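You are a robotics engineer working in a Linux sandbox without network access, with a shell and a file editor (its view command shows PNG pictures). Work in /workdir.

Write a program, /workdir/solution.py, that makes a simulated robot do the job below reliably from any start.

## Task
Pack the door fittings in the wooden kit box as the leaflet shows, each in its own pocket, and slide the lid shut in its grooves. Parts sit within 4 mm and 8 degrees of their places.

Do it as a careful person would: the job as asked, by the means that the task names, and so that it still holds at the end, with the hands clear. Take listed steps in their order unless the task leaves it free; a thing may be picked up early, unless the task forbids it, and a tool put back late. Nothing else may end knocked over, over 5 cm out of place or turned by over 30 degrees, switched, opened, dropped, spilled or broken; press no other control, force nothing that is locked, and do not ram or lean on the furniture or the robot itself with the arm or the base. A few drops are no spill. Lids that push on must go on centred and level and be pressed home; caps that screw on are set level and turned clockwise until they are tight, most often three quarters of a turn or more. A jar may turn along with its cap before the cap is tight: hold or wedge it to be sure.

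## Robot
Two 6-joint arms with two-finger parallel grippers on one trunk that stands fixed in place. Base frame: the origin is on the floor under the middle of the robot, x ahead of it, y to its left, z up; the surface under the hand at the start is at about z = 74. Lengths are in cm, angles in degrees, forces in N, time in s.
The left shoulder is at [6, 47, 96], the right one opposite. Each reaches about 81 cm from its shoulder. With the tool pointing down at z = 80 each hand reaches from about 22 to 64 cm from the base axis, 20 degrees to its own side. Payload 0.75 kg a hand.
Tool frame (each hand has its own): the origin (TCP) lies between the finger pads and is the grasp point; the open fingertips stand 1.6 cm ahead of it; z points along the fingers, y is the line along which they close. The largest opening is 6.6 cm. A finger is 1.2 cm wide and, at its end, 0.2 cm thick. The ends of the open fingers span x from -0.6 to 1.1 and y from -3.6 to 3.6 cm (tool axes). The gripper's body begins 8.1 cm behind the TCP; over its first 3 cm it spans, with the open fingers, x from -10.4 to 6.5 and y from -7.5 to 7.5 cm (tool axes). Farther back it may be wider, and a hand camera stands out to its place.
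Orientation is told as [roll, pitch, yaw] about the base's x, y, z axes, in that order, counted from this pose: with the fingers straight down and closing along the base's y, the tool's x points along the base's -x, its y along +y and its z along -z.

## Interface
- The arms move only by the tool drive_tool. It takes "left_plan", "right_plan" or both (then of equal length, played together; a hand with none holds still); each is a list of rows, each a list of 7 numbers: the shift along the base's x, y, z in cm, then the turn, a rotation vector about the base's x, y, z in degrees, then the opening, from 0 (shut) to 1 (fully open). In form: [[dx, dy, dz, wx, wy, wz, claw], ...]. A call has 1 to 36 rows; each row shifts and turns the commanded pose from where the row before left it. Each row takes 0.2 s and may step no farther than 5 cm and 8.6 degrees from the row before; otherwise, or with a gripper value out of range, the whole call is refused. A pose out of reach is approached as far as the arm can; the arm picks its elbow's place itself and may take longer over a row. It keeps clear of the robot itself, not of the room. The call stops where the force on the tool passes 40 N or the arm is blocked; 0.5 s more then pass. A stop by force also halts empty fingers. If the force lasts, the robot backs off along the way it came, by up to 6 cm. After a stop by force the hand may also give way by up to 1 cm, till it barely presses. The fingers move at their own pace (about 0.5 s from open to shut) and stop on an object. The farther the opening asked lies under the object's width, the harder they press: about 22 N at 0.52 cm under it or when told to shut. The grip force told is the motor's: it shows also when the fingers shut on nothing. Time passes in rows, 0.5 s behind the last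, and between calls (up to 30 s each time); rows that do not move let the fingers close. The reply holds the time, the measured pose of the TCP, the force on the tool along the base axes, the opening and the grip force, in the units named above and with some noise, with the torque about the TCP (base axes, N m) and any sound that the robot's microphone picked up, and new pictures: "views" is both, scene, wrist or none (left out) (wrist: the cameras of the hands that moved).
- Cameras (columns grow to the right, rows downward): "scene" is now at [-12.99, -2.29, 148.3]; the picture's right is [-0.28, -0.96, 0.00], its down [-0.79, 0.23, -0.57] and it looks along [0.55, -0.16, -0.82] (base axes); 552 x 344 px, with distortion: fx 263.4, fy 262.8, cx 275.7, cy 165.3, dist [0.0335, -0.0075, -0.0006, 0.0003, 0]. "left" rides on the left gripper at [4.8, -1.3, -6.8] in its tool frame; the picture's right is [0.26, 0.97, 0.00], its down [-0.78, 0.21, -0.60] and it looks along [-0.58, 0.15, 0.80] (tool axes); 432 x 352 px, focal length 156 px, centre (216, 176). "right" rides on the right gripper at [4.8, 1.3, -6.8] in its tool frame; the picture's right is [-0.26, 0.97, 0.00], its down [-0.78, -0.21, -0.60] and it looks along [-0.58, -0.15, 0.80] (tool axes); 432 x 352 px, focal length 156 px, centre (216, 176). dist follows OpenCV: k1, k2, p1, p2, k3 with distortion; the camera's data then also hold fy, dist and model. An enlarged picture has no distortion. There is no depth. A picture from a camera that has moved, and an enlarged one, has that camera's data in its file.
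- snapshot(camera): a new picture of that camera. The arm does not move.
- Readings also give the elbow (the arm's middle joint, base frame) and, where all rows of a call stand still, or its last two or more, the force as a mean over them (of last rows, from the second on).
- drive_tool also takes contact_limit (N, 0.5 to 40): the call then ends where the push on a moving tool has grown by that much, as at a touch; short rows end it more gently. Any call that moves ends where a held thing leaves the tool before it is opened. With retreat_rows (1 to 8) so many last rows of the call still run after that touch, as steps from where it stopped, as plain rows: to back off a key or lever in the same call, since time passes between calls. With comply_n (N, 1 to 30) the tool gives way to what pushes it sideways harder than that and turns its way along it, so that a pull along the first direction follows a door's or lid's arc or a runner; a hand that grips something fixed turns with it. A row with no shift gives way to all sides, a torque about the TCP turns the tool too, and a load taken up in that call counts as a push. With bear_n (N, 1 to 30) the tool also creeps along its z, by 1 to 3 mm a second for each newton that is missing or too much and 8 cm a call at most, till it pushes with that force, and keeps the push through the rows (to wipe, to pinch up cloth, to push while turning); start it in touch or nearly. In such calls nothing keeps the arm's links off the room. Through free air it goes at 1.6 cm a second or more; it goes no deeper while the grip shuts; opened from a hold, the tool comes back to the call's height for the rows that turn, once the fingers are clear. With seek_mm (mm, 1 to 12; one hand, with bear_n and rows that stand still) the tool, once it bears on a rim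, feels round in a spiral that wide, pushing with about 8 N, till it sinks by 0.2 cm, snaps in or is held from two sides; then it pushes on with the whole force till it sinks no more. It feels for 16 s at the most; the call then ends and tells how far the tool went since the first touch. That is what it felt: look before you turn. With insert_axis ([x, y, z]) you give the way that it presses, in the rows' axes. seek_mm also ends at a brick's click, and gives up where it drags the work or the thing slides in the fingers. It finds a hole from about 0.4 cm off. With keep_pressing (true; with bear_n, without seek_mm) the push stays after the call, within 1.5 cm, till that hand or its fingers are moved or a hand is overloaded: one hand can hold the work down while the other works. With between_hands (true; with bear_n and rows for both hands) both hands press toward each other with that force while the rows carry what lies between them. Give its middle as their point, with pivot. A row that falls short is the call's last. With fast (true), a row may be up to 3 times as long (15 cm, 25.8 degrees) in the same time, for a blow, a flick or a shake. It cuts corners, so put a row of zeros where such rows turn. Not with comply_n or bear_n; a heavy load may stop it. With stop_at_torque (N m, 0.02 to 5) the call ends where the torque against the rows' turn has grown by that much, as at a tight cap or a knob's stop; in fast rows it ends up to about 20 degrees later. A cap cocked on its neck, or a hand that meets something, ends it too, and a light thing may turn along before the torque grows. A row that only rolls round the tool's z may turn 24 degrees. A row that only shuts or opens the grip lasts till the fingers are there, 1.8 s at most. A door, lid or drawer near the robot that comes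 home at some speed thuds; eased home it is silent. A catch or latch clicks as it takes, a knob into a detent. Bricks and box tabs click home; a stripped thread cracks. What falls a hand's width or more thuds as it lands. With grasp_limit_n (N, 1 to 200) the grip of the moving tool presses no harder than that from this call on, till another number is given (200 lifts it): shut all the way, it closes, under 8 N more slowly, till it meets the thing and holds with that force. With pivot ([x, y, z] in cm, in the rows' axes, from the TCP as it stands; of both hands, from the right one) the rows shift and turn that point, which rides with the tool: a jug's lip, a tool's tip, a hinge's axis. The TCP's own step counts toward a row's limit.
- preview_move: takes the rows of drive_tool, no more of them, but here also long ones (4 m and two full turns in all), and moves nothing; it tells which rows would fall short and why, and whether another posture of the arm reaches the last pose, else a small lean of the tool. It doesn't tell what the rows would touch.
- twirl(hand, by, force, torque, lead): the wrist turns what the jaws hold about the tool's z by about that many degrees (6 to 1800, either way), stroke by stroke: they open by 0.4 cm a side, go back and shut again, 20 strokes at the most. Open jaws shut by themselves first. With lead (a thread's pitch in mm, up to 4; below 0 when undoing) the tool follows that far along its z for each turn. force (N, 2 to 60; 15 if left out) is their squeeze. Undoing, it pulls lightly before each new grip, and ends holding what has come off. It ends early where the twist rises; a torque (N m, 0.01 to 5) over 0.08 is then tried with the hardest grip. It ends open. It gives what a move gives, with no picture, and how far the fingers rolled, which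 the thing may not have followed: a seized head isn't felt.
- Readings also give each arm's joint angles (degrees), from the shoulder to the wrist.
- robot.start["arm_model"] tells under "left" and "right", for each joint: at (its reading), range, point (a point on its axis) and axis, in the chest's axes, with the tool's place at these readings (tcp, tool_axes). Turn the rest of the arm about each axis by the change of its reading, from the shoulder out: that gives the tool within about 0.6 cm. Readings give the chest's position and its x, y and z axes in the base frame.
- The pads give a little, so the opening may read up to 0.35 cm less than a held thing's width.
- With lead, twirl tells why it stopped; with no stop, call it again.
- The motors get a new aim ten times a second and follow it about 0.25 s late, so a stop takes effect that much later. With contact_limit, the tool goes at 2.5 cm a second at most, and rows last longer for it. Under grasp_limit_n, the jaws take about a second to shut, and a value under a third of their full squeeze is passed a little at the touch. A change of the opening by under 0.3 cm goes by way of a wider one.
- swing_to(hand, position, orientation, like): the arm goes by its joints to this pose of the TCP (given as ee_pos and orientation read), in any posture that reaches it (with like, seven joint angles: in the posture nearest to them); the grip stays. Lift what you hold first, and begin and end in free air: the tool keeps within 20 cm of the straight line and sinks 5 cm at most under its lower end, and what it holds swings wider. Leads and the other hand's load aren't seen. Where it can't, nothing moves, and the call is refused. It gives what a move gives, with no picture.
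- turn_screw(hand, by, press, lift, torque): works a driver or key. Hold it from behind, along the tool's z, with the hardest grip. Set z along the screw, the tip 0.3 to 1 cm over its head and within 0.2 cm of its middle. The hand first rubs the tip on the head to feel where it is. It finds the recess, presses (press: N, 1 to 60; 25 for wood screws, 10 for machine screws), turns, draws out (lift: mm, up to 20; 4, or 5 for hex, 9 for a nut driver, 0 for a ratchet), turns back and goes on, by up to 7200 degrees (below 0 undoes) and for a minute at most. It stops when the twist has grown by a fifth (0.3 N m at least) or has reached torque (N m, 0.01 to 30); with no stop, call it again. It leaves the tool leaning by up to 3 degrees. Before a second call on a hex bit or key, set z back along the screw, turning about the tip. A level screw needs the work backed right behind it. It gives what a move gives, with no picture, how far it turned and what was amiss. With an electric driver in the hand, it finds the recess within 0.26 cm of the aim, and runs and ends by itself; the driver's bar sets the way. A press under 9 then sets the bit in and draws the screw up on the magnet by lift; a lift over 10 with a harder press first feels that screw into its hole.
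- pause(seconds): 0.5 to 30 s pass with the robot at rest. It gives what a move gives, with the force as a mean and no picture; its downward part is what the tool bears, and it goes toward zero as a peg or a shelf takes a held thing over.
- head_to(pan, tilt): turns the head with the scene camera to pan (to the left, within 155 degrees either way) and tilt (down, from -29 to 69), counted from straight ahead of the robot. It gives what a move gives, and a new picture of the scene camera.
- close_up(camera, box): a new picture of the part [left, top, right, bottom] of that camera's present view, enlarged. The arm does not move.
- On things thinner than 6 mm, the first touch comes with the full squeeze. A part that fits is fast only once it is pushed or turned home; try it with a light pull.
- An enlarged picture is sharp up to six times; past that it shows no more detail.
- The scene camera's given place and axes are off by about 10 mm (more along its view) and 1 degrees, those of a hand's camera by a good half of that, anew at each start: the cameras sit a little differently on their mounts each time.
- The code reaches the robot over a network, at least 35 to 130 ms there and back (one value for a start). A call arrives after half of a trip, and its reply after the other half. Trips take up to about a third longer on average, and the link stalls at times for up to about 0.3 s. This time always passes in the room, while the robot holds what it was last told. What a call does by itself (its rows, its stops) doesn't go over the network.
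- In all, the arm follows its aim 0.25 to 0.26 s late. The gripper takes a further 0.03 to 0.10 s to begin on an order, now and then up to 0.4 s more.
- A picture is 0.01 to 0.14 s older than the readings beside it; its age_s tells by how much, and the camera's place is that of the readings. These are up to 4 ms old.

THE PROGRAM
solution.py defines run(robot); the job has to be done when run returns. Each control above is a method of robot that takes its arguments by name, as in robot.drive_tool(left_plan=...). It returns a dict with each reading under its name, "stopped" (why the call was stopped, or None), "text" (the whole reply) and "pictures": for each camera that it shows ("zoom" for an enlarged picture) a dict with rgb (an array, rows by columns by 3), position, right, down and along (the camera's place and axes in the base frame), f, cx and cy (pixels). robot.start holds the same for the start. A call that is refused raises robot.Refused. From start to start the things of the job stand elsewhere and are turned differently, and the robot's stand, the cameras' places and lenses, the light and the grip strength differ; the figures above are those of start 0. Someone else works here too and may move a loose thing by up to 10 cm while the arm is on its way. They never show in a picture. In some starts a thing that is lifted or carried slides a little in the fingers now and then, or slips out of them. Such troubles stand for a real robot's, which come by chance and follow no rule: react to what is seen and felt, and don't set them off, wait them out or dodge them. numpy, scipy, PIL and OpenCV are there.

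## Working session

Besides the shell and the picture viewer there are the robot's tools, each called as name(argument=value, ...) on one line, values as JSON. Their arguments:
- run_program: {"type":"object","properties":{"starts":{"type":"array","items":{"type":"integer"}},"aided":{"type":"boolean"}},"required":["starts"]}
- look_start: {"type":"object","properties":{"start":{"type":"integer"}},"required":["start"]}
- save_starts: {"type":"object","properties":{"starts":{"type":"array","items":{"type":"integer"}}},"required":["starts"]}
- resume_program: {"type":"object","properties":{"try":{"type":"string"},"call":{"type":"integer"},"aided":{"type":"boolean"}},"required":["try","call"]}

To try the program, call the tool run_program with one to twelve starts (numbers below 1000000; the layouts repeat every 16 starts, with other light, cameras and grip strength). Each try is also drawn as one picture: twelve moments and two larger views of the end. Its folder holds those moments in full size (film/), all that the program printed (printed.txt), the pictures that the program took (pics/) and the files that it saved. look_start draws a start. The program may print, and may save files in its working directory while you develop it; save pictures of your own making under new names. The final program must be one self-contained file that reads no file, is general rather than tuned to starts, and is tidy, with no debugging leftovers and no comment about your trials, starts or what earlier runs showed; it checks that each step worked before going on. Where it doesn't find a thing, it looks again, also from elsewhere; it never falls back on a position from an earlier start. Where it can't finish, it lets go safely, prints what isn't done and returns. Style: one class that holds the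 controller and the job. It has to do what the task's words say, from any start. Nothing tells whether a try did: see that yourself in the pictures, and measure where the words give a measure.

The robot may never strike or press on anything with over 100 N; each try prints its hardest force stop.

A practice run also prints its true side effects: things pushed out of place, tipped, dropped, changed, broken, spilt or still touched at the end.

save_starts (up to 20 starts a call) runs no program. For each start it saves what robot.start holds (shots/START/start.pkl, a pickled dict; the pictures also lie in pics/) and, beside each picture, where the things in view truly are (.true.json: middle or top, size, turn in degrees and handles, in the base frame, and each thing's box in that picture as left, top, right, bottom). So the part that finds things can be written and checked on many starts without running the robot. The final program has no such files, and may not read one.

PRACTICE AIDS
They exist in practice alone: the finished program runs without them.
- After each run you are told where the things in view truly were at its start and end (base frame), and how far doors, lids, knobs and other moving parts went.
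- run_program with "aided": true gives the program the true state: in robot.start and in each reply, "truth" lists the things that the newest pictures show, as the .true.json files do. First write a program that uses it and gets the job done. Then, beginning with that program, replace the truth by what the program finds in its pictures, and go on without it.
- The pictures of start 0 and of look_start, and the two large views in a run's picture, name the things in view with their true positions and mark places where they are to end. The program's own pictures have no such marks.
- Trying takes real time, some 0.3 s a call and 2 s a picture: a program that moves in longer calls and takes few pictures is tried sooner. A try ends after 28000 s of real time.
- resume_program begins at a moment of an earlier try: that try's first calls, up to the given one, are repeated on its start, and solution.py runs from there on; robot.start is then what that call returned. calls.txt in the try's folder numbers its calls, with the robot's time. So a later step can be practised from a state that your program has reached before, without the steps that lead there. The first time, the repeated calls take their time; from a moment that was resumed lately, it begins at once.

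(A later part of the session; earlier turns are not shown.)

```bash
cd /workdir; ls -R runs | head -60; cat runs/002_start0/calls.txt; head -c 5000 runs/002_start0/printed.txt
```

```text
runs:
002_start0

runs/002_start0:
calls.txt
film
film.png
pics
printed.txt
solution.py

runs/002_start0/film:
00_0s.png
01_0s.png
02_0s.png
03_4s.png
04_4s.png
05_4s.png
06_4s.png
07_4s.png
08_4s.png
09_5s.png
10_5s.png
11_5s.png

runs/002_start0/pics:
000_left.json
000_left.png
000_right.json
000_right.png
000_scene.json
000_scene.png
002_scene.json
002_scene.png
003_zoom.json
003_zoom.png
004_zoom.json
004_zoom.png
005_zoom.json
005_zoom.png
006_zoom.json
006_zoom.png
007_zoom.json
007_zoom.png
008_zoom.json
008_zoom.png
009_zoom.json
009_zoom.png
010_zoom.json
010_zoom.png
011_zoom.json
011_zoom.png
012_zoom.json
012_zoom.png
1 2.2 s drive_tool
2 3.5 s head_to
3 3.6 s close_up
4 3.8 s close_up
5 3.9 s close_up
6 4.0 s close_up
7 4.2 s close_up
8 4.3 s close_up
9 4.4 s close_up
10 4.6 s close_up
11 4.7 s close_up
12 4.8 s close_up
dict_keys(['stopped', 'text', 't', 'left_ee_pos', 'left_orientation', 'left_wrist_force', 'left_torque', 'left_opening', 'left_finger_force', 'left_joint angles', 'left_elbow', 'right_ee_pos', 'right_orientation', 'right_wrist_force', 'right_torque', 'right_opening', 'right_finger_force', 'right_joint angles', 'right_elbow', 'chest position', 'chest axes', 'head pan, tilt', 'truth', 'pictures', 'arm_model'])
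[{'name': 'wooden kit box', 'centre': [59.1, -4.6, 77.4], 'size': [30.0, 18.8, 6.9], 'yaw': -87.0, 'tilt': 0, 'foot_top_z': [74.0, 80.9]}, {'name': 'sliding lid', 'centre': [36.0, -5.3, 75.2], 'size': [28.9, 17.8, 2.4], 'yaw': -91.0, 'tilt': 0, 'foot_top_z': [74.0, 76.4]}, {'name': 'wall spacer', 'centre': [29.4, 29.0, 75.9], 'size': [2.6, 2.6, 3.8], 'yaw': -141.0, 'tilt': 0, 'foot_top_z': [74.0, 77.8]}, {'name': 'wall spacer', 'centre': [34.7, 28.0, 75.9], 'size': [2.6, 2.6, 3.8], 'yaw': -63.0, 'tilt': 0, 'foot_top_z': [74.0, 77.8]}, {'name': 'wall spacer', 'centre': [28.2, 12.9, 75.9], 'size': [2.6, 2.6, 3.8], 'yaw': 19.0, 'tilt': 0, 'foot_top_z': [74.0, 77.8]}, {'name': 'wall spacer', 'centre': [40.1, 25.1, 75.9], 'size': [2.6, 2.6, 3.8], 'yaw': -42.0, 'tilt': 0, 'foot_top_z': [74.0, 77.8]}, {'name': 'coach screw', 'centre': [54.6, 25.0, 75.2], 'size': [1.7, 7.6, 1.4], 'yaw': 173.0, 'tilt': 60, 'foot_top_z': [73.9, 76.4]}, {'name': 'coach screw', 'centre': [43.0, 16.6, 74.6], 'size': [1.7, 7.6, 1.4], 'yaw': 124.0, 'tilt': 2, 'foot_top_z': [73.7, 75.5]}, {'name': 'coach screw', 'centre': [57.6, 32.1, 74.6], 'size': [1.7, 7.6, 1.4], 'yaw': -91.0, 'tilt': 2, 'foot_top_z': [73.7, 75.5]}, {'name': 'coach screw', 'centre': [60.5, 13.4, 74.6], 'size': [1.7, 7.6, 1.4], 'yaw': 89.0, 'tilt': 2, 'foot_top_z': [73.7, 75.5]}, {'name': 'track stop', 'centre': [40.0, -32.8, 75.8], 'size': [4.6, 2.4, 3.6], 'yaw': -47.0, 'tilt': 0, 'foot_top_z': [74.0, 77.6]}, {'name': 'track stop', 'centre': [32.8, -35.4, 75.8], 'size': [4.6, 2.4, 3.6], 'yaw': -106.0, 'tilt': 0, 'foot_top_z': [74.0, 77.6]}, {'name': 'anti-jump disc', 'centre': [56.2, -25.3, 74.9], 'size': [3.4, 3.4, 1.8], 'yaw': 16.0, 'tilt': 0, 'foot_top_z': [74.0, 75.8]}, {'name': 'anti-jump disc', 'centre': [58.2, -35.0, 74.9], 'size':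 [3.4, 3.4, 1.8], 'yaw': -40.0, 'tilt': 0, 'foot_top_z': [74.0, 75.8]}, {'name': 'floor guide', 'centre': [70.1, -43.5, 75.7], 'size': [2.4, 4.4, 3.4], 'yaw': -75.0, 'tilt': 0, 'foot_top_z': [74.0, 77.4]}, {'name': 'wax pot', 'centre': [66.6, -24.4, 76.3], 'size': [3.1, 3.1, 4.6], 'yaw': 95.0, 'tilt': 0, 'foot_top_z': [74.0, 78.6]}]
t: 2.2
left_ee_pos: [23.59, 40.06, 105.29]
left_orientation: [0.0, 0.3, -0.2]
left_wrist_force: [8.2, -3.6, 4.1]
left_torque: [-0.23, -0.2, 0.05]
left_opening: 6.6
left_finger_force: 0.1
left_joint angles: [21.3, -32.3, 0.0, 120.9, 0.2, 91.6, 21.1]
left_elbow: [-4.22, 51.02, 124.52]
right_ee_pos: [26.46, -44.17, 107.51]
right_orientation: [0.2, 0.6, 0.2]
right_wrist_force: [8.6, 0.8, 4.4]
right_torque: [0.01, -0.3, -0.06]
right_opening: 6.6
right_finger_force: 0.0
right_joint angles: [7.6, -28.5, 0.0, 114.2, 0.3, 94.9, 7.4]
right_elbow: [-3.01, -48.21, 125.18]
left joints allow a turn about the tool's z of: [190.0, -150.0]
right joints allow a turn about the tool's z of: [160.0, -180.0]
chest position: [-0.01, -0.0, 96.02]
chest axes: [[1.0, 0.0, 0.0], [0.0, 1.0, 0.0], [0.0, 0.0, 1.0]]
head pan, tilt: [-16.6, 55.2]
t: 3.5
left_ee_pos: [23.57, 40.2, 105.26]
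left_orientation: [0.0, 0.3, 0.0]
left_wrist_force: [8.2, -4.3, 4.6]
left_torque: [-0.2, -0.26, 0.02]
left_opening: 6.6
left_finger_force: 0.0
left_joint angles: [21.0, -32.4, 0.0, 121.0, 0.1, 91.7, 21.0]
left_elbow: [-4.31, 50.99, 124.5]
right_ee_pos: [26.39, -44.39, 107.5]
right_orientation: [0.2, 0.6, -0.1]
right_wrist_force: [9.1, 1.3, 3.7]
right_torque: [-0.03, -0.29, -0.03]
right_opening: 6.6
right_finger_force: 0.0
right_joint angles: [7.1, -28.6, 0.0, 114.3, 0.3, 95.0, 7.1]
right_elbow: [-3.12, -48.1, 125.19]
chest position: [-0.01, -0.0, 96.02]
chest axes: [[1.0, 0.0, 0.0], [0.0, 1.0, 0.0], [0.0, 0.0, 1.0]]
head pan, tilt: [0.0, 40.0]
3.95 times; it has an f, cx and cy of its own
{'position': array([-1.1050e+01,  1.0000e-02,  1.5066e+02]), 'right': array([ 1.e-04, -1.e+00,  0.e+00]), 'down': array([-0.6434,  0.    , -0.7656]), 'along': array([ 7.656e-01,  1.000e-04, -6.434e-01]), 'f': 1041.5, 'cx': 231.7, 'cy': 286.8, 'age_s': 0.115, 'rgb': (347, 552, 3)}
7.90 times; it has an f, cx and cy of its own
{'position': array([-1.1050e+01,  1.0000e-02,  1.5066e+02]), 'right': array([ 1.e-04, -1.e+00,  0.e+00]), 'down': array([-6.433e-01, -1.000e-04, -7.656e-01]), 'along': array([ 7.656e-01,  1.000e-04, -6.433e-01]), 'f': 2080.6, 'cx': 376.0, 'cy': 511.0, 'age_s': 0.121, 'rgb': (347, 552, 3)}
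7.90 times; it has an f, cx and cy of its own
{'position': array([-1.1050e+01,  1.0000e-02,  1.5066e+02]), 'right': array([ 1.e-04, -1.e+00,  0.e+00]), 'down': array([-6.433e-01, -1.000e-04, -7.656e-01]), 'along': array([ 7.656e-01,  1.000e-04, -6.433e-01]), 'f':
```

```bash
cd /workdir; mkdir -p tools; cat > tools/mont.py <<'EOF'
import sys, cv2, numpy as np
# usage: mont.py out cols scale files...
out=sys.argv[1]; cols=int(sys.argv[2]); sc=float(sys.argv[3]); fs=sys.argv[4:]
ims=[cv2.imread(f) for f in fs]
H=max(i.shape[0] for i in ims); W=max(i.shape[1] for i in ims)
o=[]
for f,i in zip(fs,ims):
    c=np.zeros((H,W,3),np.uint8); c[:i.shape[0],:i.shape[1]]=i
    c=cv2.resize(c,None,fx=sc,fy=sc,interpolation=cv2.INTER_CUBIC if sc>1 else cv2.INTER_AREA)
    cv2.putText(c,f.split('/')[-1][:-4],(2,12),0,0.4,(0,255,255),1)
    o.append(c)
while len(o)%cols: o.append(np.zeros_like(o[0]))
cv2.imwrite(out,np.vstack([np.hstack(o[r:r+cols]) for r in range(0,len(o),cols)]))
EOF
P=runs/002_start0/pics; python3 tools/mont.py /tmp/a.png 2 1.4 $P/00[4-7]_zoom.png; python3 tools/mont.py /tmp/b.png 2 1.4 $P/003_zoom.png $P/00[89]_zoom.png $P/01*_zoom.png
```

```text
(no output)
```

View /tmp/a.png

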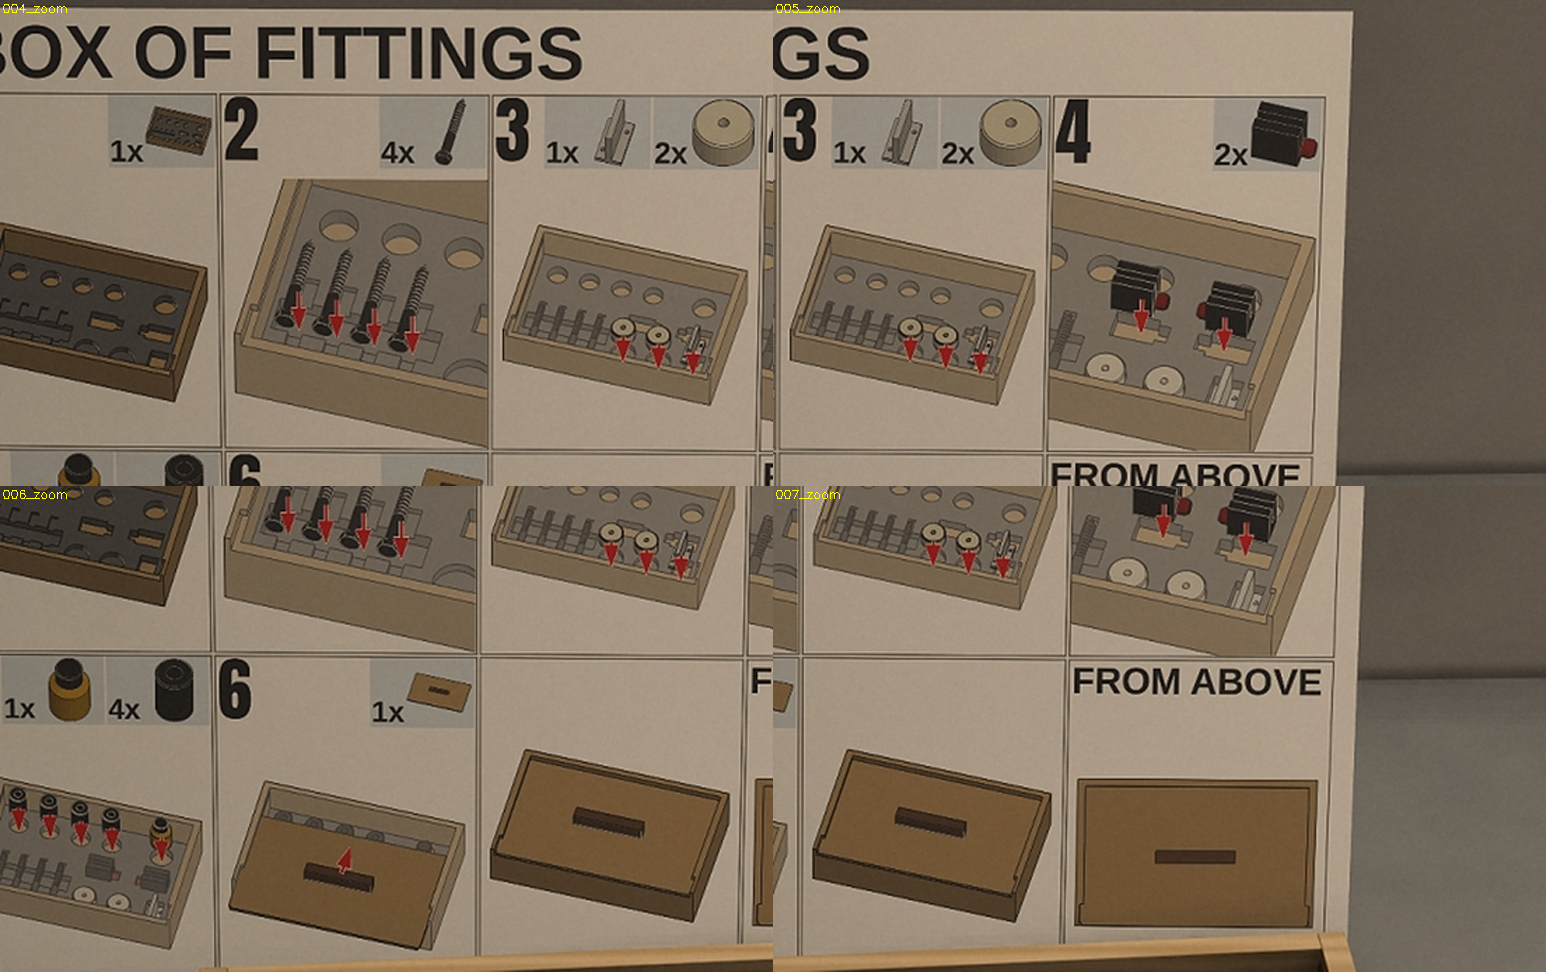

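View /tmp/b.png

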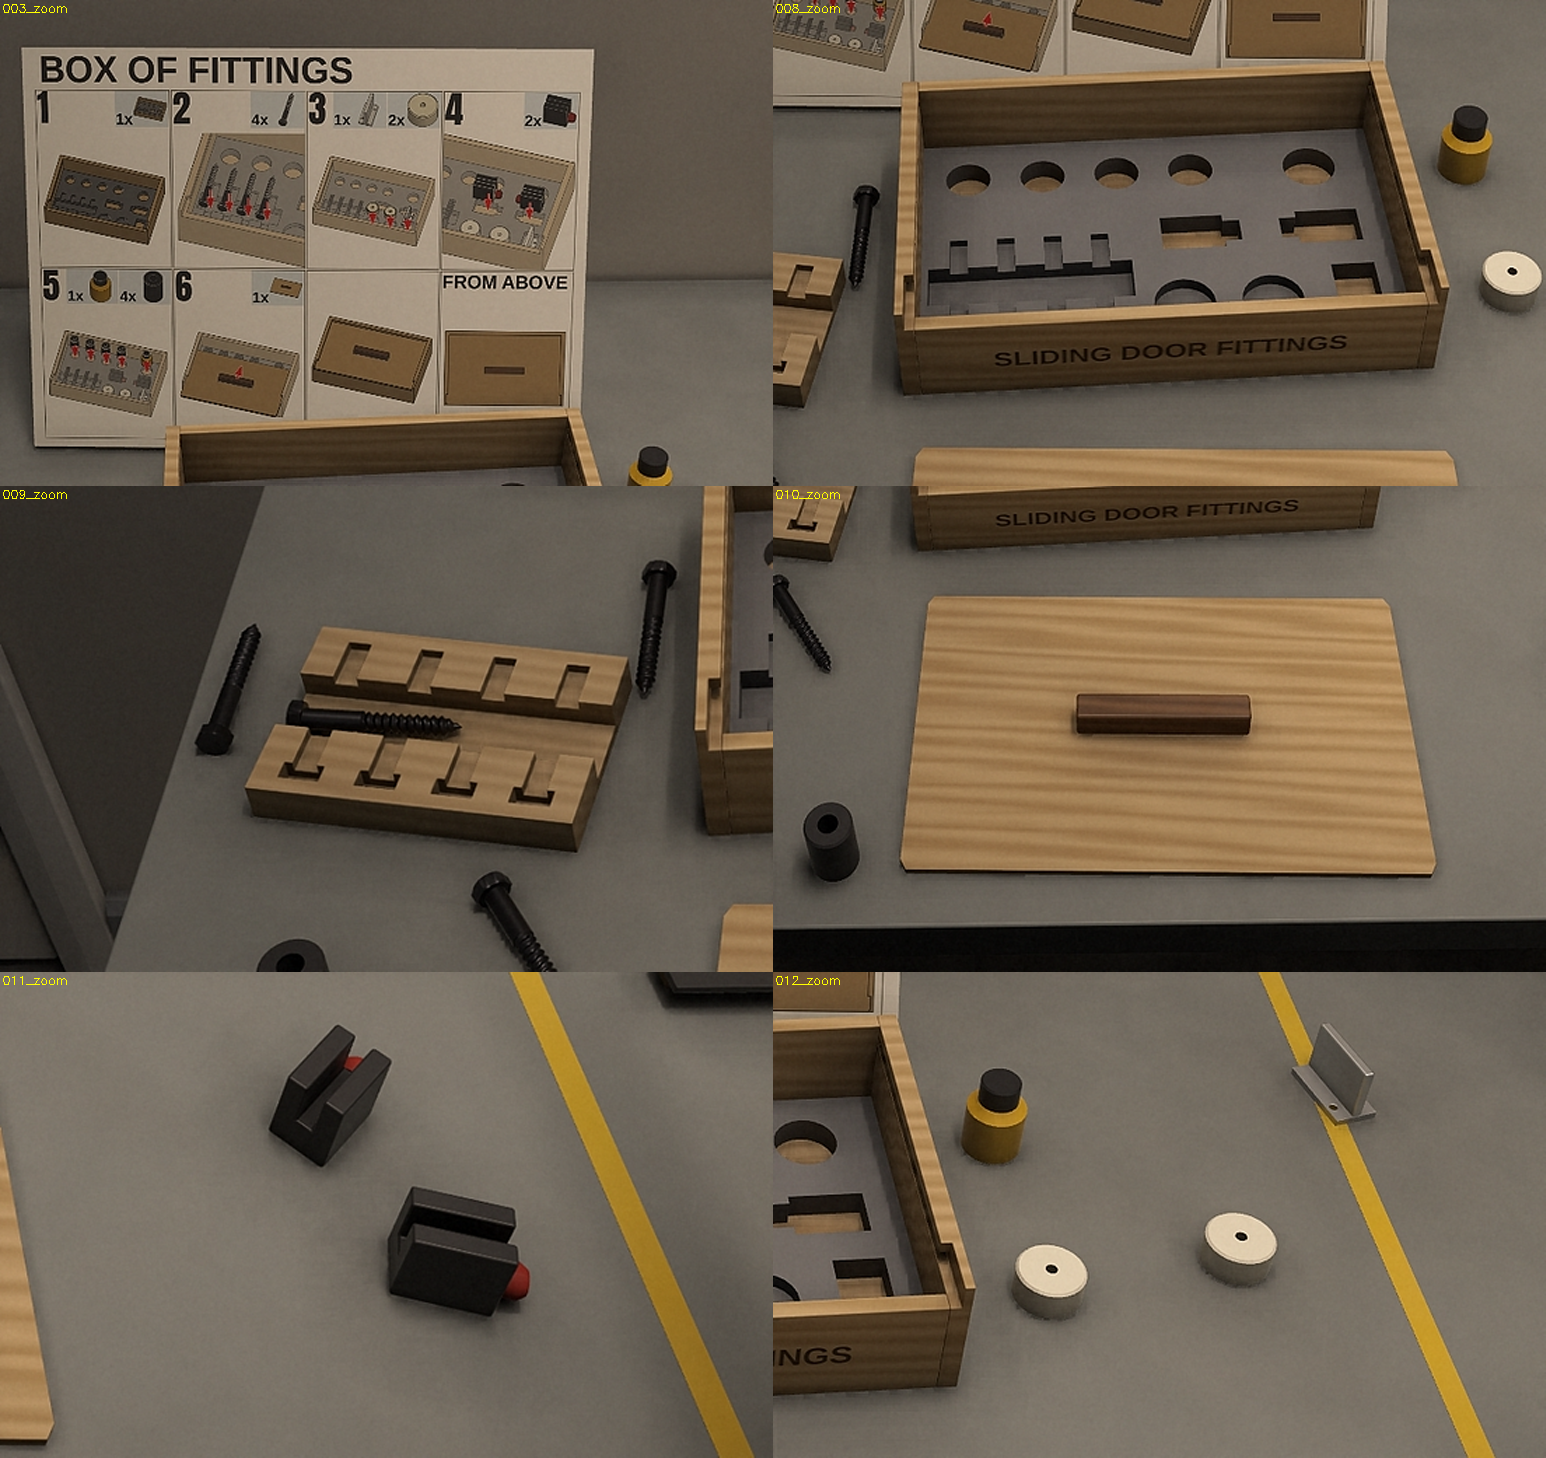

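View /workdir/runs/002_start0/film.png

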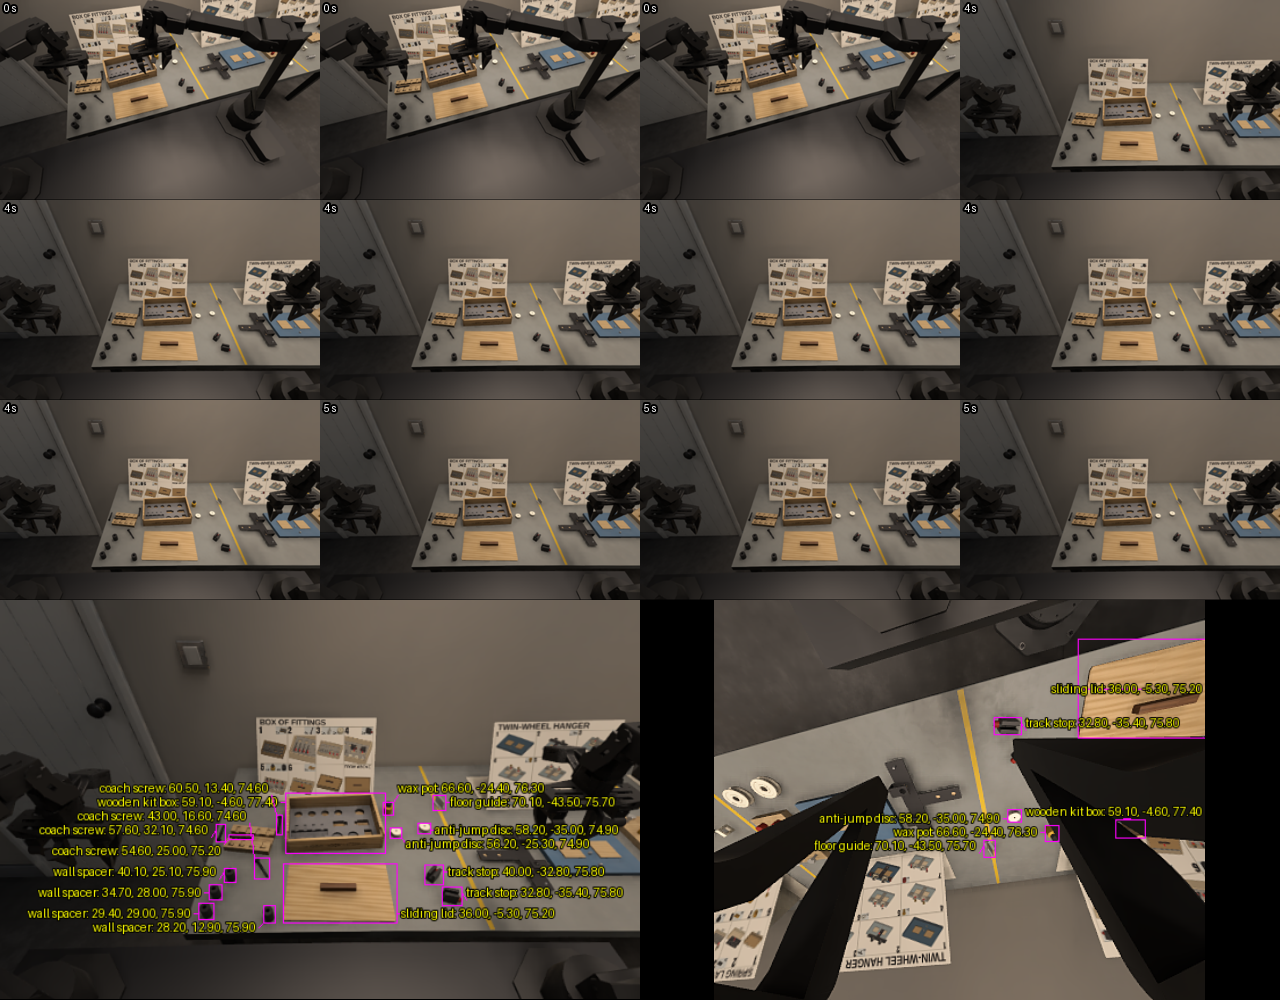

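```bash
cd /workdir; cat > solution.py <<'EOF'
import numpy as np, cv2, json, pickle, time, os
def run(robot):
    s=robot.start
    L=np.array([22,42,108])-s['left_ee_pos']; R=np.array([22,-46,108])-s['right_ee_pos']
    n=10
    r=robot.drive_tool(left_plan=[list(L/n)+[0,0,0,1]]*n, right_plan=[list(R/n)+[0,0,0,1]]*n)
    r=robot.head_to(pan=0,tilt=50)
    p=r['pictures']['scene']
    def proj(p,P):
        d=np.array(P)-p['position']
        return p['cx']+p['f']*d@p['right']/(d@p['along']), p['cy']+p['f']*d@p['down']/(d@p['along'])
    box=[t for t in r['truth'] if t['name']=='wooden kit box'][0]['centre']
    for P,w in [(box,50),((48,box[1]+27,75),85),((48,box[1]-27,75),85),((38,box[1],75),85),((80,box[1],88),60)]:
        u,v=proj(p,P)
        t=time.time()
        r=robot.close_up(camera='scene',box=[int(u-w),int(v-w*0.75),int(u+w),int(v+w*0.75)])
        print(time.time()-t, r['pictures']['zoom']['rgb'].shape)
    print(os.getcwd(), os.cpu_count())
EOF
```

```text
(no output)
```

run_program(starts=[0,1,2,3,4,5,6,7], aided=true)

```text
start 0: the program ran to its end; ended at 5 s after 7 calls; force stops 0; side effects: none; picture: runs/003_start0/film.png
truly, at the start (base frame, cm): wooden kit box middle [59.1, -4.6, 77.4], turned -87.0 degrees; sliding lid middle [36.0, -5.3, 75.2], turned -91.0 degrees; wall spacer middle [29.4, 29.0, 75.9], turned -141.0 degrees; wall spacer middle [34.7, 28.0, 75.9], turned -63.0 degrees; wall spacer middle [28.2, 12.9, 75.9], turned 19.0 degrees; wall spacer middle [40.1, 25.1, 75.9], turned -42.0 degrees; coach screw middle [54.6, 25.0, 75.2], turned 173.0 degrees; coach screw middle [43.0, 16.6, 74.6], turned 124.0 degrees; coach screw middle [57.6, 32.1, 74.6], turned -91.0 degrees; coach screw middle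 [60.5, 13.4, 74.6], turned 89.0 degrees; track stop middle [40.0, -32.8, 75.8], turned -47.0 degrees; track stop middle [32.8, -35.4, 75.8], turned -106.0 degrees; anti-jump disc middle [56.2, -25.3, 74.9], turned 16.0 degrees; anti-jump disc middle [58.2, -35.0, 74.9], turned -40.0 degrees; floor guide middle [70.1, -43.5, 75.7], turned -75.0 degrees; wax pot middle [66.6, -24.4, 76.3], turned 95.0 degrees
truly, at the end (base frame, cm): wooden kit box middle [59.1, -4.6, 77.4], turned -87.0 degrees; sliding lid middle [36.0, -5.3, 75.2], turned -91.0 degrees; wall spacer middle [29.4, 29.0, 75.9], turned -141.0 degrees; wall spacer middle [34.7, 28.0, 75.9], turned -63.0 degrees; wall spacer middle [28.2, 12.9, 75.9], turned 19.0 degrees; wall spacer middle [40.1, 25.1, 75.9], turned -42.0 degrees; coach screw middle [54.6, 25.0, 75.2], turned 173.0 degrees; coach screw middle [43.0, 16.6, 74.6], turned 124.0 degrees; coach screw middle [57.6, 32.1, 74.6], turned -91.0 degrees; coach screw middle [60.5, 13.4, 74.6], turned 89.0 degrees; track stop middle [40.0, -32.8, 75.8], turned -47.0 degrees; track stop middle [32.8, -35.4, 75.8], turned -106.0 degrees; anti-jump disc middle [56.2, -25.3, 74.9], turned 16.0 degrees; anti-jump disc middle [58.2, -35.0, 74.9], turned -40.0 degrees; floor guide middle [70.1, -43.5, 75.7], turned -75.0 degrees; wax pot middle [66.6, -24.4, 76.3], turned 95.0 degrees
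1.3237559795379639 (347, 552, 3)
0.9477710723876953 (347, 552, 3)
1.2468812465667725 (347, 552, 3)
0.9438414573669434 (347, 552, 3)
0.7295267581939697 (347, 552, 3)
/workdir/runs/003_start0 2

start 1: the program ran to its end; ended at 4 s after 7 calls; force stops 0; side effects: none; picture: runs/003_start1/film.png
truly, at the start (base frame, cm): wooden kit box middle [61.1, -4.4, 77.4], turned 88.0 degrees; sliding lid middle [36.2, -4.5, 75.2], turned -89.0 degrees; wall spacer middle [33.6, 21.5, 75.9], turned 154.0 degrees; wall spacer middle [43.5, 19.3, 75.9], turned -159.0 degrees; wall spacer middle [30.0, 15.2, 75.9], turned -120.0 degrees; wall spacer middle [43.0, 13.7, 75.9], turned -45.0 degrees; coach screw middle [33.9, 26.9, 74.6], turned -97.0 degrees; coach screw middle [62.2, 20.8, 74.6], turned -103.0 degrees; coach screw middle [49.0, 32.7, 74.6], turned -79.0 degrees; coach screw middle [61.3, 13.4, 74.6], turned -86.0 degrees; track stop middle [52.4, -30.0, 75.8], turned -150.0 degrees; track stop middle [61.0, -37.4, 75.8], turned 142.0 degrees; anti-jump disc middle [46.0, -33.1, 74.9], turned 157.0 degrees; anti-jump disc middle [65.0, -29.3, 74.9], turned -58.0 degrees; floor guide middle [50.9, -23.9, 75.7], turned 114.0 degrees; wax pot middle [37.0, -32.5, 76.3], turned -146.0 degrees
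truly, at the end (base frame, cm): wooden kit box middle [61.1, -4.4, 77.4], turned 88.0 degrees; sliding lid middle [36.2, -4.5, 75.2], turned -89.0 degrees; wall spacer middle [33.6, 21.5, 75.9], turned 154.0 degrees; wall spacer middle [43.5, 19.3, 75.9], turned -159.0 degrees; wall spacer middle [30.0, 15.2, 75.9], turned -120.0 degrees; wall spacer middle [43.0, 13.7, 75.9], turned -45.0 degrees; coach screw middle [33.9, 26.9, 74.6], turned -97.0 degrees; coach screw middle [62.2, 20.8, 74.6], turned -103.0 degrees; coach screw middle [49.0, 32.7, 74.6], turned -79.0 degrees; coach screw middle [61.3, 13.4, 74.6], turned -86.0 degrees; track stop middle [52.4, -30.0, 75.8], turned -150.0 degrees; track stop middle [61.0, -37.4, 75.8], turned 142.0 degrees; anti-jump disc middle [46.0, -33.1, 74.9], turned 157.0 degrees; anti-jump disc middle [65.0, -29.3, 74.9], turned -58.0 degrees; floor guide middle [50.9, -23.9, 75.7], turned 114.0 degrees; wax pot middle [37.0, -32.5, 76.3], turned -146.0 degrees
1.0206553936004639 (347, 552, 3)
1.034353494644165 (347, 552, 3)
0.8420710563659668 (347, 552, 3)
0.8750021457672119 (347, 552, 3)
0.6651551723480225 (347, 552, 3)
/workdir/runs/003_start1 2

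start 2: the program ran to its end; ended at 5 s after 7 calls; force stops 0; side effects: none; picture: runs/003_start2/film.png
truly, at the start (base frame, cm): wooden kit box middle [64.5, -10.9, 77.4], turned -96.0 degrees; sliding lid middle [40.7, -15.9, 75.2], turned -91.0 degrees; wall spacer middle [48.2, 18.9, 75.9], turned -108.0 degrees; wall spacer middle [35.4, 23.9, 75.9], turned 99.0 degrees; wall spacer middle [38.7, 4.1, 75.9], turned -113.0 degrees; wall spacer middle [44.9, 24.5, 75.9], turned 102.0 degrees; coach screw middle [68.3, 16.7, 74.6], turned 72.0 degrees; coach screw middle [58.2, 19.2, 76.0], turned -90.0 degrees; coach screw middle [47.9, 10.7, 74.6], turned 154.0 degrees; coach screw middle [55.5, 26.5, 74.6], turned -85.0 degrees; track stop middle [60.2, -33.1, 75.8], turned 96.0 degrees; track stop middle [41.9, -36.4, 75.8], turned 17.0 degrees; anti-jump disc middle [49.6, -39.5, 74.9], turned 95.0 degrees; anti-jump disc middle [44.7, -48.6, 74.9], turned -152.0 degrees; floor guide middle [71.9, -33.5, 75.7], turned -50.0 degrees; wax pot middle [65.7, -36.9, 76.3], turned -20.0 degrees
truly, at the end (base frame, cm): wooden kit box middle [64.5, -10.9, 77.4], turned -96.0 degrees; sliding lid middle [40.7, -15.9, 75.2], turned -91.0 degrees; wall spacer middle [48.2, 18.9, 75.9], turned -108.0 degrees; wall spacer middle [35.4, 23.9, 75.9], turned 99.0 degrees; wall spacer middle [38.7, 4.1, 75.9], turned -113.0 degrees; wall spacer middle [44.9, 24.5, 75.9], turned 102.0 degrees; coach screw middle [68.3, 16.7, 74.6], turned 72.0 degrees; coach screw middle [58.2, 19.2, 76.0], turned -90.0 degrees; coach screw middle [47.9, 10.7, 74.6], turned 154.0 degrees; coach screw middle [55.5, 26.5, 74.6], turned -85.0 degrees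; track stop middle [60.2, -33.1, 75.8], turned 96.0 degrees; track stop middle [41.9, -36.4, 75.8], turned 17.0 degrees; anti-jump disc middle [49.6, -39.5, 74.9], turned 95.0 degrees; anti-jump disc middle [44.7, -48.6, 74.9], turned -152.0 degrees; floor guide middle [71.9, -33.5, 75.7], turned -50.0 degrees; wax pot middle [65.7, -36.9, 76.3], turned -20.0 degrees
1.0770480632781982 (347, 552, 3)
1.0072877407073975 (347, 552, 3)
1.265566349029541 (347, 552, 3)
1.0993669033050537 (347, 552, 3)
0.9889967441558838 (347, 552, 3)
/workdir/runs/003_start2 2

start 3: the program ran to its end; ended at 4 s after 7 calls; force stops 0; side effects: none; picture: runs/003_start3/film.png
truly, at the start (base frame, cm): wooden kit box middle [55.8, 0.7, 77.4], turned -93.0 degrees; sliding lid middle [34.6, -1.1, 75.2], turned -88.0 degrees; wall spacer middle [40.5, 21.2, 75.9], turned -8.0 degrees; wall spacer middle [63.7, 24.4, 75.9], turned -110.0 degrees; wall spacer middle [31.4, 27.9, 75.9], turned 32.0 degrees; wall spacer middle [29.1, 19.8, 75.9], turned -144.0 degrees; coach screw middle [48.3, 32.5, 76.0], turned -89.0 degrees; coach screw middle [48.4, 29.1, 76.0], turned -89.0 degrees; coach screw middle [44.1, 37.3, 74.6], turned -90.0 degrees; coach screw middle [39.0, 30.1, 74.6], turned -85.0 degrees; track stop middle [33.9, -25.4, 75.8], turned 30.0 degrees; track stop middle [39.9, -24.6, 75.8], turned -73.0 degrees; anti-jump disc middle [55.2, -24.8, 74.9], turned 11.0 degrees; anti-jump disc middle [43.8, -36.8, 74.9], turned 167.0 degrees; floor guide middle [29.7, -39.5, 75.7], turned 84.0 degrees; wax pot middle [47.0, -24.5, 76.3], turned 132.0 degrees
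truly, at the end (base frame, cm): wooden kit box middle [55.8, 0.7, 77.4], turned -93.0 degrees; sliding lid middle [34.6, -1.1, 75.2], turned -88.0 degrees; wall spacer middle [40.5, 21.2, 75.9], turned -8.0 degrees; wall spacer middle [63.7, 24.4, 75.9], turned -110.0 degrees; wall spacer middle [31.4, 27.9, 75.9], turned 32.0 degrees; wall spacer middle [29.1, 19.8, 75.9], turned -144.0 degrees; coach screw middle [48.3, 32.5, 76.0], turned -89.0 degrees; coach screw middle [48.4, 29.1, 76.0], turned -89.0 degrees; coach screw middle [44.1, 37.3, 74.6], turned -90.0 degrees; coach screw middle [39.0, 30.1, 74.6], turned -85.0 degrees; track stop middle [33.9, -25.4, 75.8], turned 30.0 degrees; track stop middle [39.9, -24.6, 75.8], turned -73.0 degrees; anti-jump disc middle [55.2, -24.8, 74.9], turned 11.0 degrees; anti-jump disc middle [43.8, -36.8, 74.9], turned 167.0 degrees; floor guide middle [29.7, -39.5, 75.7], turned 84.0 degrees; wax pot middle [47.0, -24.5, 76.3], turned 132.0 degrees
1.1471920013427734 (347, 552, 3)
0.7908082008361816 (347, 552, 3)
1.3103091716766357 (347, 552, 3)
1.0507800579071045 (347, 552, 3)
0.8176324367523193 (347, 552, 3)
/workdir/runs/003_start3 2

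start 4: the program ran to its end; ended at 4 s after 7 calls; force stops 0; side effects: none; picture: runs/003_start4/film.png
truly, at the start (base frame, cm): wooden kit box middle [58.9, -8.4, 77.4], turned -89.0 degrees; sliding lid middle [37.5, -2.8, 75.2], turned -85.0 degrees; wall spacer middle [38.0, 28.8, 75.9], turned 13.0 degrees; wall spacer middle [37.5, 17.8, 75.9], turned 102.0 degrees; wall spacer middle [39.4, 24.0, 75.9], turned -131.0 degrees; wall spacer middle [42.2, 16.4, 75.9], turned 99.0 degrees; coach screw middle [46.4, 24.8, 74.6], turned -177.0 degrees; coach screw middle [53.2, 24.2, 76.0], turned -90.0 degrees; coach screw middle [63.0, 25.5, 74.6], turned 41.0 degrees; coach screw middle [61.4, 14.7, 74.6], turned -72.0 degrees; track stop middle [54.7, -36.0, 75.8], turned -92.0 degrees; track stop middle [38.7, -26.6, 75.8], turned -10.0 degrees; anti-jump disc middle [35.9, -37.9, 74.9], turned -142.0 degrees; anti-jump disc middle [46.0, -34.9, 74.9], turned 55.0 degrees; floor guide middle [49.7, -41.5, 75.7], turned -164.0 degrees; wax pot middle [56.5, -27.6, 76.3], turned -65.0 degrees
truly, at the end (base frame, cm): wooden kit box middle [58.9, -8.4, 77.4], turned -89.0 degrees; sliding lid middle [37.5, -2.8, 75.2], turned -85.0 degrees; wall spacer middle [38.0, 28.8, 75.9], turned 13.0 degrees; wall spacer middle [37.5, 17.8, 75.9], turned 102.0 degrees; wall spacer middle [39.4, 24.0, 75.9], turned -131.0 degrees; wall spacer middle [42.2, 16.4, 75.9], turned 99.0 degrees; coach screw middle [46.4, 24.8, 74.6], turned -177.0 degrees; coach screw middle [53.2, 24.2, 76.0], turned -90.0 degrees; coach screw middle [63.0, 25.5, 74.6], turned 41.0 degrees; coach screw middle [61.4, 14.7, 74.6], turned -72.0 degrees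; track stop middle [54.7, -36.0, 75.8], turned -92.0 degrees; track stop middle [38.7, -26.6, 75.8], turned -10.0 degrees; anti-jump disc middle [35.9, -37.9, 74.9], turned -142.0 degrees; anti-jump disc middle [46.0, -34.9, 74.9], turned 55.0 degrees; floor guide middle [49.7, -41.5, 75.7], turned -164.0 degrees; wax pot middle [56.5, -27.6, 76.3], turned -65.0 degrees
0.919609546661377 (347, 552, 3)
0.9257256984710693 (347, 552, 3)
1.1238949298858643 (347, 552, 3)
0.7965729236602783 (347, 552, 3)
0.8133363723754883 (347, 552, 3)
/workdir/runs/003_start4 2

start 5: the program ran to its end; ended at 4 s after 7 calls; force stops 0; side effects: none; picture: runs/003_start5/film.png
truly, at the start (base frame, cm): wooden kit box middle [60.8, -4.8, 77.4], turned -89.0 degrees; sliding lid middle [36.1, -5.8, 75.2], turned -90.0 degrees; wall spacer middle [34.7, 22.0, 75.9], turned -60.0 degrees; wall spacer middle [35.0, 14.2, 75.9], turned -79.0 degrees; wall spacer middle [29.8, 13.8, 75.9], turned -129.0 degrees; wall spacer middle [39.5, 28.0, 75.9], turned 141.0 degrees; coach screw middle [62.1, 27.7, 74.6], turned -160.0 degrees; coach screw middle [32.1, 29.9, 74.6], turned 103.0 degrees; coach screw middle [57.6, 16.7, 74.6], turned 141.0 degrees; coach screw middle [39.4, 19.3, 74.6], turned 0.0 degrees; track stop middle [40.3, -27.3, 75.8], turned 11.0 degrees; track stop middle [70.5, -31.9, 75.8], turned 34.0 degrees; anti-jump disc middle [54.7, -24.8, 74.9], turned -60.0 degrees; anti-jump disc middle [69.3, -47.5, 74.9], turned 97.0 degrees; floor guide middle [31.4, -35.2, 75.7], turned 4.0 degrees; wax pot middle [59.3, -37.8, 76.3], turned -177.0 degrees
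truly, at the end (base frame, cm): wooden kit box middle [60.8, -4.8, 77.4], turned -89.0 degrees; sliding lid middle [36.1, -5.8, 75.2], turned -90.0 degrees; wall spacer middle [34.7, 22.0, 75.9], turned -60.0 degrees; wall spacer middle [35.0, 14.2, 75.9], turned -79.0 degrees; wall spacer middle [29.8, 13.8, 75.9], turned -129.0 degrees; wall spacer middle [39.5, 28.0, 75.9], turned 141.0 degrees; coach screw middle [62.1, 27.7, 74.6], turned -160.0 degrees; coach screw middle [32.1, 29.9, 74.6], turned 103.0 degrees; coach screw middle [57.6, 16.7, 74.6], turned 141.0 degrees; coach screw middle [39.4, 19.3, 74.6], turned 0.0 degrees; track stop middle [40.3, -27.3, 75.8], turned 11.0 degrees; track stop middle [70.5, -31.9, 75.8], turned 34.0 degrees; anti-jump disc middle [54.7, -24.8, 74.9], turned -60.0 degrees; anti-jump disc middle [69.3, -47.5, 74.9], turned 97.0 degrees; floor guide middle [31.4, -35.2, 75.7], turned 4.0 degrees; wax pot middle [59.3, -37.8, 76.3], turned -177.0 degrees
1.2271232604980469 (347, 552, 3)
1.1311116218566895 (347, 552, 3)
1.162642478942871 (347, 552, 3)
0.7522451877593994 (347, 552, 3)
0.6887502670288086 (347, 552, 3)
/workdir/runs/003_start5 2

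start 6: the program ran to its end; ended at 5 s after 7 calls; force stops 0; side effects: none; picture: runs/003_start6/film.png
truly, at the start (base frame, cm): wooden kit box middle [54.5, -0.3, 77.4], turned -93.0 degrees; sliding lid middle [32.6, -4.1, 75.2], turned -95.0 degrees; wall spacer middle [32.5, 36.4, 75.9], turned -34.0 degrees; wall spacer middle [36.0, 27.3, 75.9], turned 162.0 degrees; wall spacer middle [40.2, 19.2, 75.9], turned -92.0 degrees; wall spacer middle [32.7, 21.5, 75.9], turned -146.0 degrees; coach screw middle [27.5, 21.1, 74.6], turned 174.0 degrees; coach screw middle [58.6, 29.8, 74.6], turned -85.0 degrees; coach screw middle [51.6, 35.2, 74.6], turned 90.0 degrees; coach screw middle [57.8, 22.9, 74.6], turned 150.0 degrees; track stop middle [58.7, -20.7, 75.8], turned 113.0 degrees; track stop middle [52.5, -38.5, 75.8], turned -114.0 degrees; anti-jump disc middle [37.0, -36.3, 74.9], turned -81.0 degrees; anti-jump disc middle [26.1, -34.1, 74.9], turned -26.0 degrees; floor guide middle [41.1, -29.4, 75.7], turned -84.0 degrees; wax pot middle [60.3, -33.5, 76.3], turned -171.0 degrees
truly, at the end (base frame, cm): wooden kit box middle [54.5, -0.3, 77.4], turned -93.0 degrees; sliding lid middle [32.6, -4.1, 75.2], turned -95.0 degrees; wall spacer middle [32.5, 36.4, 75.9], turned -34.0 degrees; wall spacer middle [36.0, 27.3, 75.9], turned 162.0 degrees; wall spacer middle [40.2, 19.2, 75.9], turned -92.0 degrees; wall spacer middle [32.7, 21.5, 75.9], turned -146.0 degrees; coach screw middle [27.5, 21.1, 74.6], turned 174.0 degrees; coach screw middle [58.6, 29.8, 74.6], turned -85.0 degrees; coach screw middle [51.6, 35.2, 74.6], turned 90.0 degrees; coach screw middle [57.8, 22.9, 74.6], turned 150.0 degrees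; track stop middle [58.7, -20.7, 75.8], turned 113.0 degrees; track stop middle [52.5, -38.5, 75.8], turned -114.0 degrees; anti-jump disc middle [37.0, -36.3, 74.9], turned -81.0 degrees; anti-jump disc middle [26.1, -34.1, 74.9], turned -26.0 degrees; floor guide middle [41.1, -29.4, 75.7], turned -84.0 degrees; wax pot middle [60.3, -33.5, 76.3], turned -171.0 degrees
1.1795356273651123 (347, 552, 3)
0.8557119369506836 (347, 552, 3)
1.444415807723999 (347, 552, 3)
0.7548024654388428 (347, 552, 3)
0.600104808807373 (347, 552, 3)
/workdir/runs/003_start6 2

start 7: the program ran to its end; ended at 4 s after 7 calls; force stops 0; side effects: none; picture: runs/003_start7/film.png
truly, at the start (base frame, cm): wooden kit box middle [58.0, 6.4, 77.4], turned -87.0 degrees; sliding lid middle [35.6, 1.2, 75.2], turned -89.0 degrees; wall spacer middle [30.9, 39.8, 75.9], turned -24.0 degrees; wall spacer middle [34.7, 28.6, 75.9], turned 160.0 degrees; wall spacer middle [33.5, 21.2, 75.9], turned 99.0 degrees; wall spacer middle [39.7, 38.4, 75.9], turned 169.0 degrees; coach screw middle [63.4, 30.8, 74.6], turned 143.0 degrees; coach screw middle [52.2, 41.4, 74.6], turned 82.0 degrees; coach screw middle [40.6, 29.7, 74.6], turned 175.0 degrees; coach screw middle [42.4, 42.8, 74.6], turned -86.0 degrees; track stop middle [56.3, -15.3, 75.8], turned 52.0 degrees; track stop middle [63.8, -18.8, 75.8], turned 162.0 degrees; anti-jump disc middle [49.0, -33.3, 74.9], turned -35.0 degrees; anti-jump disc middle [35.3, -22.4, 74.9], turned 7.0 degrees; floor guide middle [46.6, -17.5, 75.7], turned -179.0 degrees; wax pot middle [41.3, -26.3, 76.3], turned 165.0 degrees
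truly, at the end (base frame, cm): wooden kit box middle [58.0, 6.4, 77.4], turned -87.0 degrees; sliding lid middle [35.6, 1.2, 75.2], turned -89.0 degrees; wall spacer middle [30.9, 39.8, 75.9], turned -24.0 degrees; wall spacer middle [34.7, 28.6, 75.9], turned 160.0 degrees; wall spacer middle [33.5, 21.2, 75.9], turned 99.0 degrees; wall spacer middle [39.7, 38.4, 75.9], turned 169.0 degrees; coach screw middle [63.4, 30.8, 74.6], turned 143.0 degrees; coach screw middle [52.2, 41.4, 74.6], turned 82.0 degrees; coach screw middle [40.6, 29.7, 74.6], turned 175.0 degrees; coach screw middle [42.4, 42.8, 74.6], turned -86.0 degrees; track stop middle [56.3, -15.3, 75.8], turned 52.0 degrees; track stop middle [63.8, -18.8, 75.8], turned 162.0 degrees; anti-jump disc middle [49.0, -33.3, 74.9], turned -35.0 degrees; anti-jump disc middle [35.3, -22.4, 74.9], turned 7.0 degrees; floor guide middle [46.6, -17.5, 75.7], turned -179.0 degrees; wax pot middle [41.3, -26.3, 76.3], turned 165.0 degrees
1.0840489864349365 (347, 552, 3)
0.7605898380279541 (347, 552, 3)
0.985454797744751 (347, 552, 3)
0.6786594390869141 (347, 552, 3)
0.6674220561981201 (347, 552, 3)
/workdir/runs/003_start7 2
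```

```bash
ls /workdir/runs
```

```text
002_start0
003_start0
003_start1
003_start2
003_start3
003_start4
003_start5
003_start6
003_start7
```

```bash
cd /workdir; python3 tools/mont.py /tmp/a.png 3 1.0 runs/003_start{0,1,2,3,4,5,6,7}/pics/003_zoom.png runs/003_start1/pics/007_zoom.png;  python3 tools/mont.py /tmp/b.png 3 1.0 runs/003_start{0,1,2,3,4,5,6,7}/pics/004_zoom.png runs/003_start1/pics/006_zoom.png
```

```text
(no output)
```

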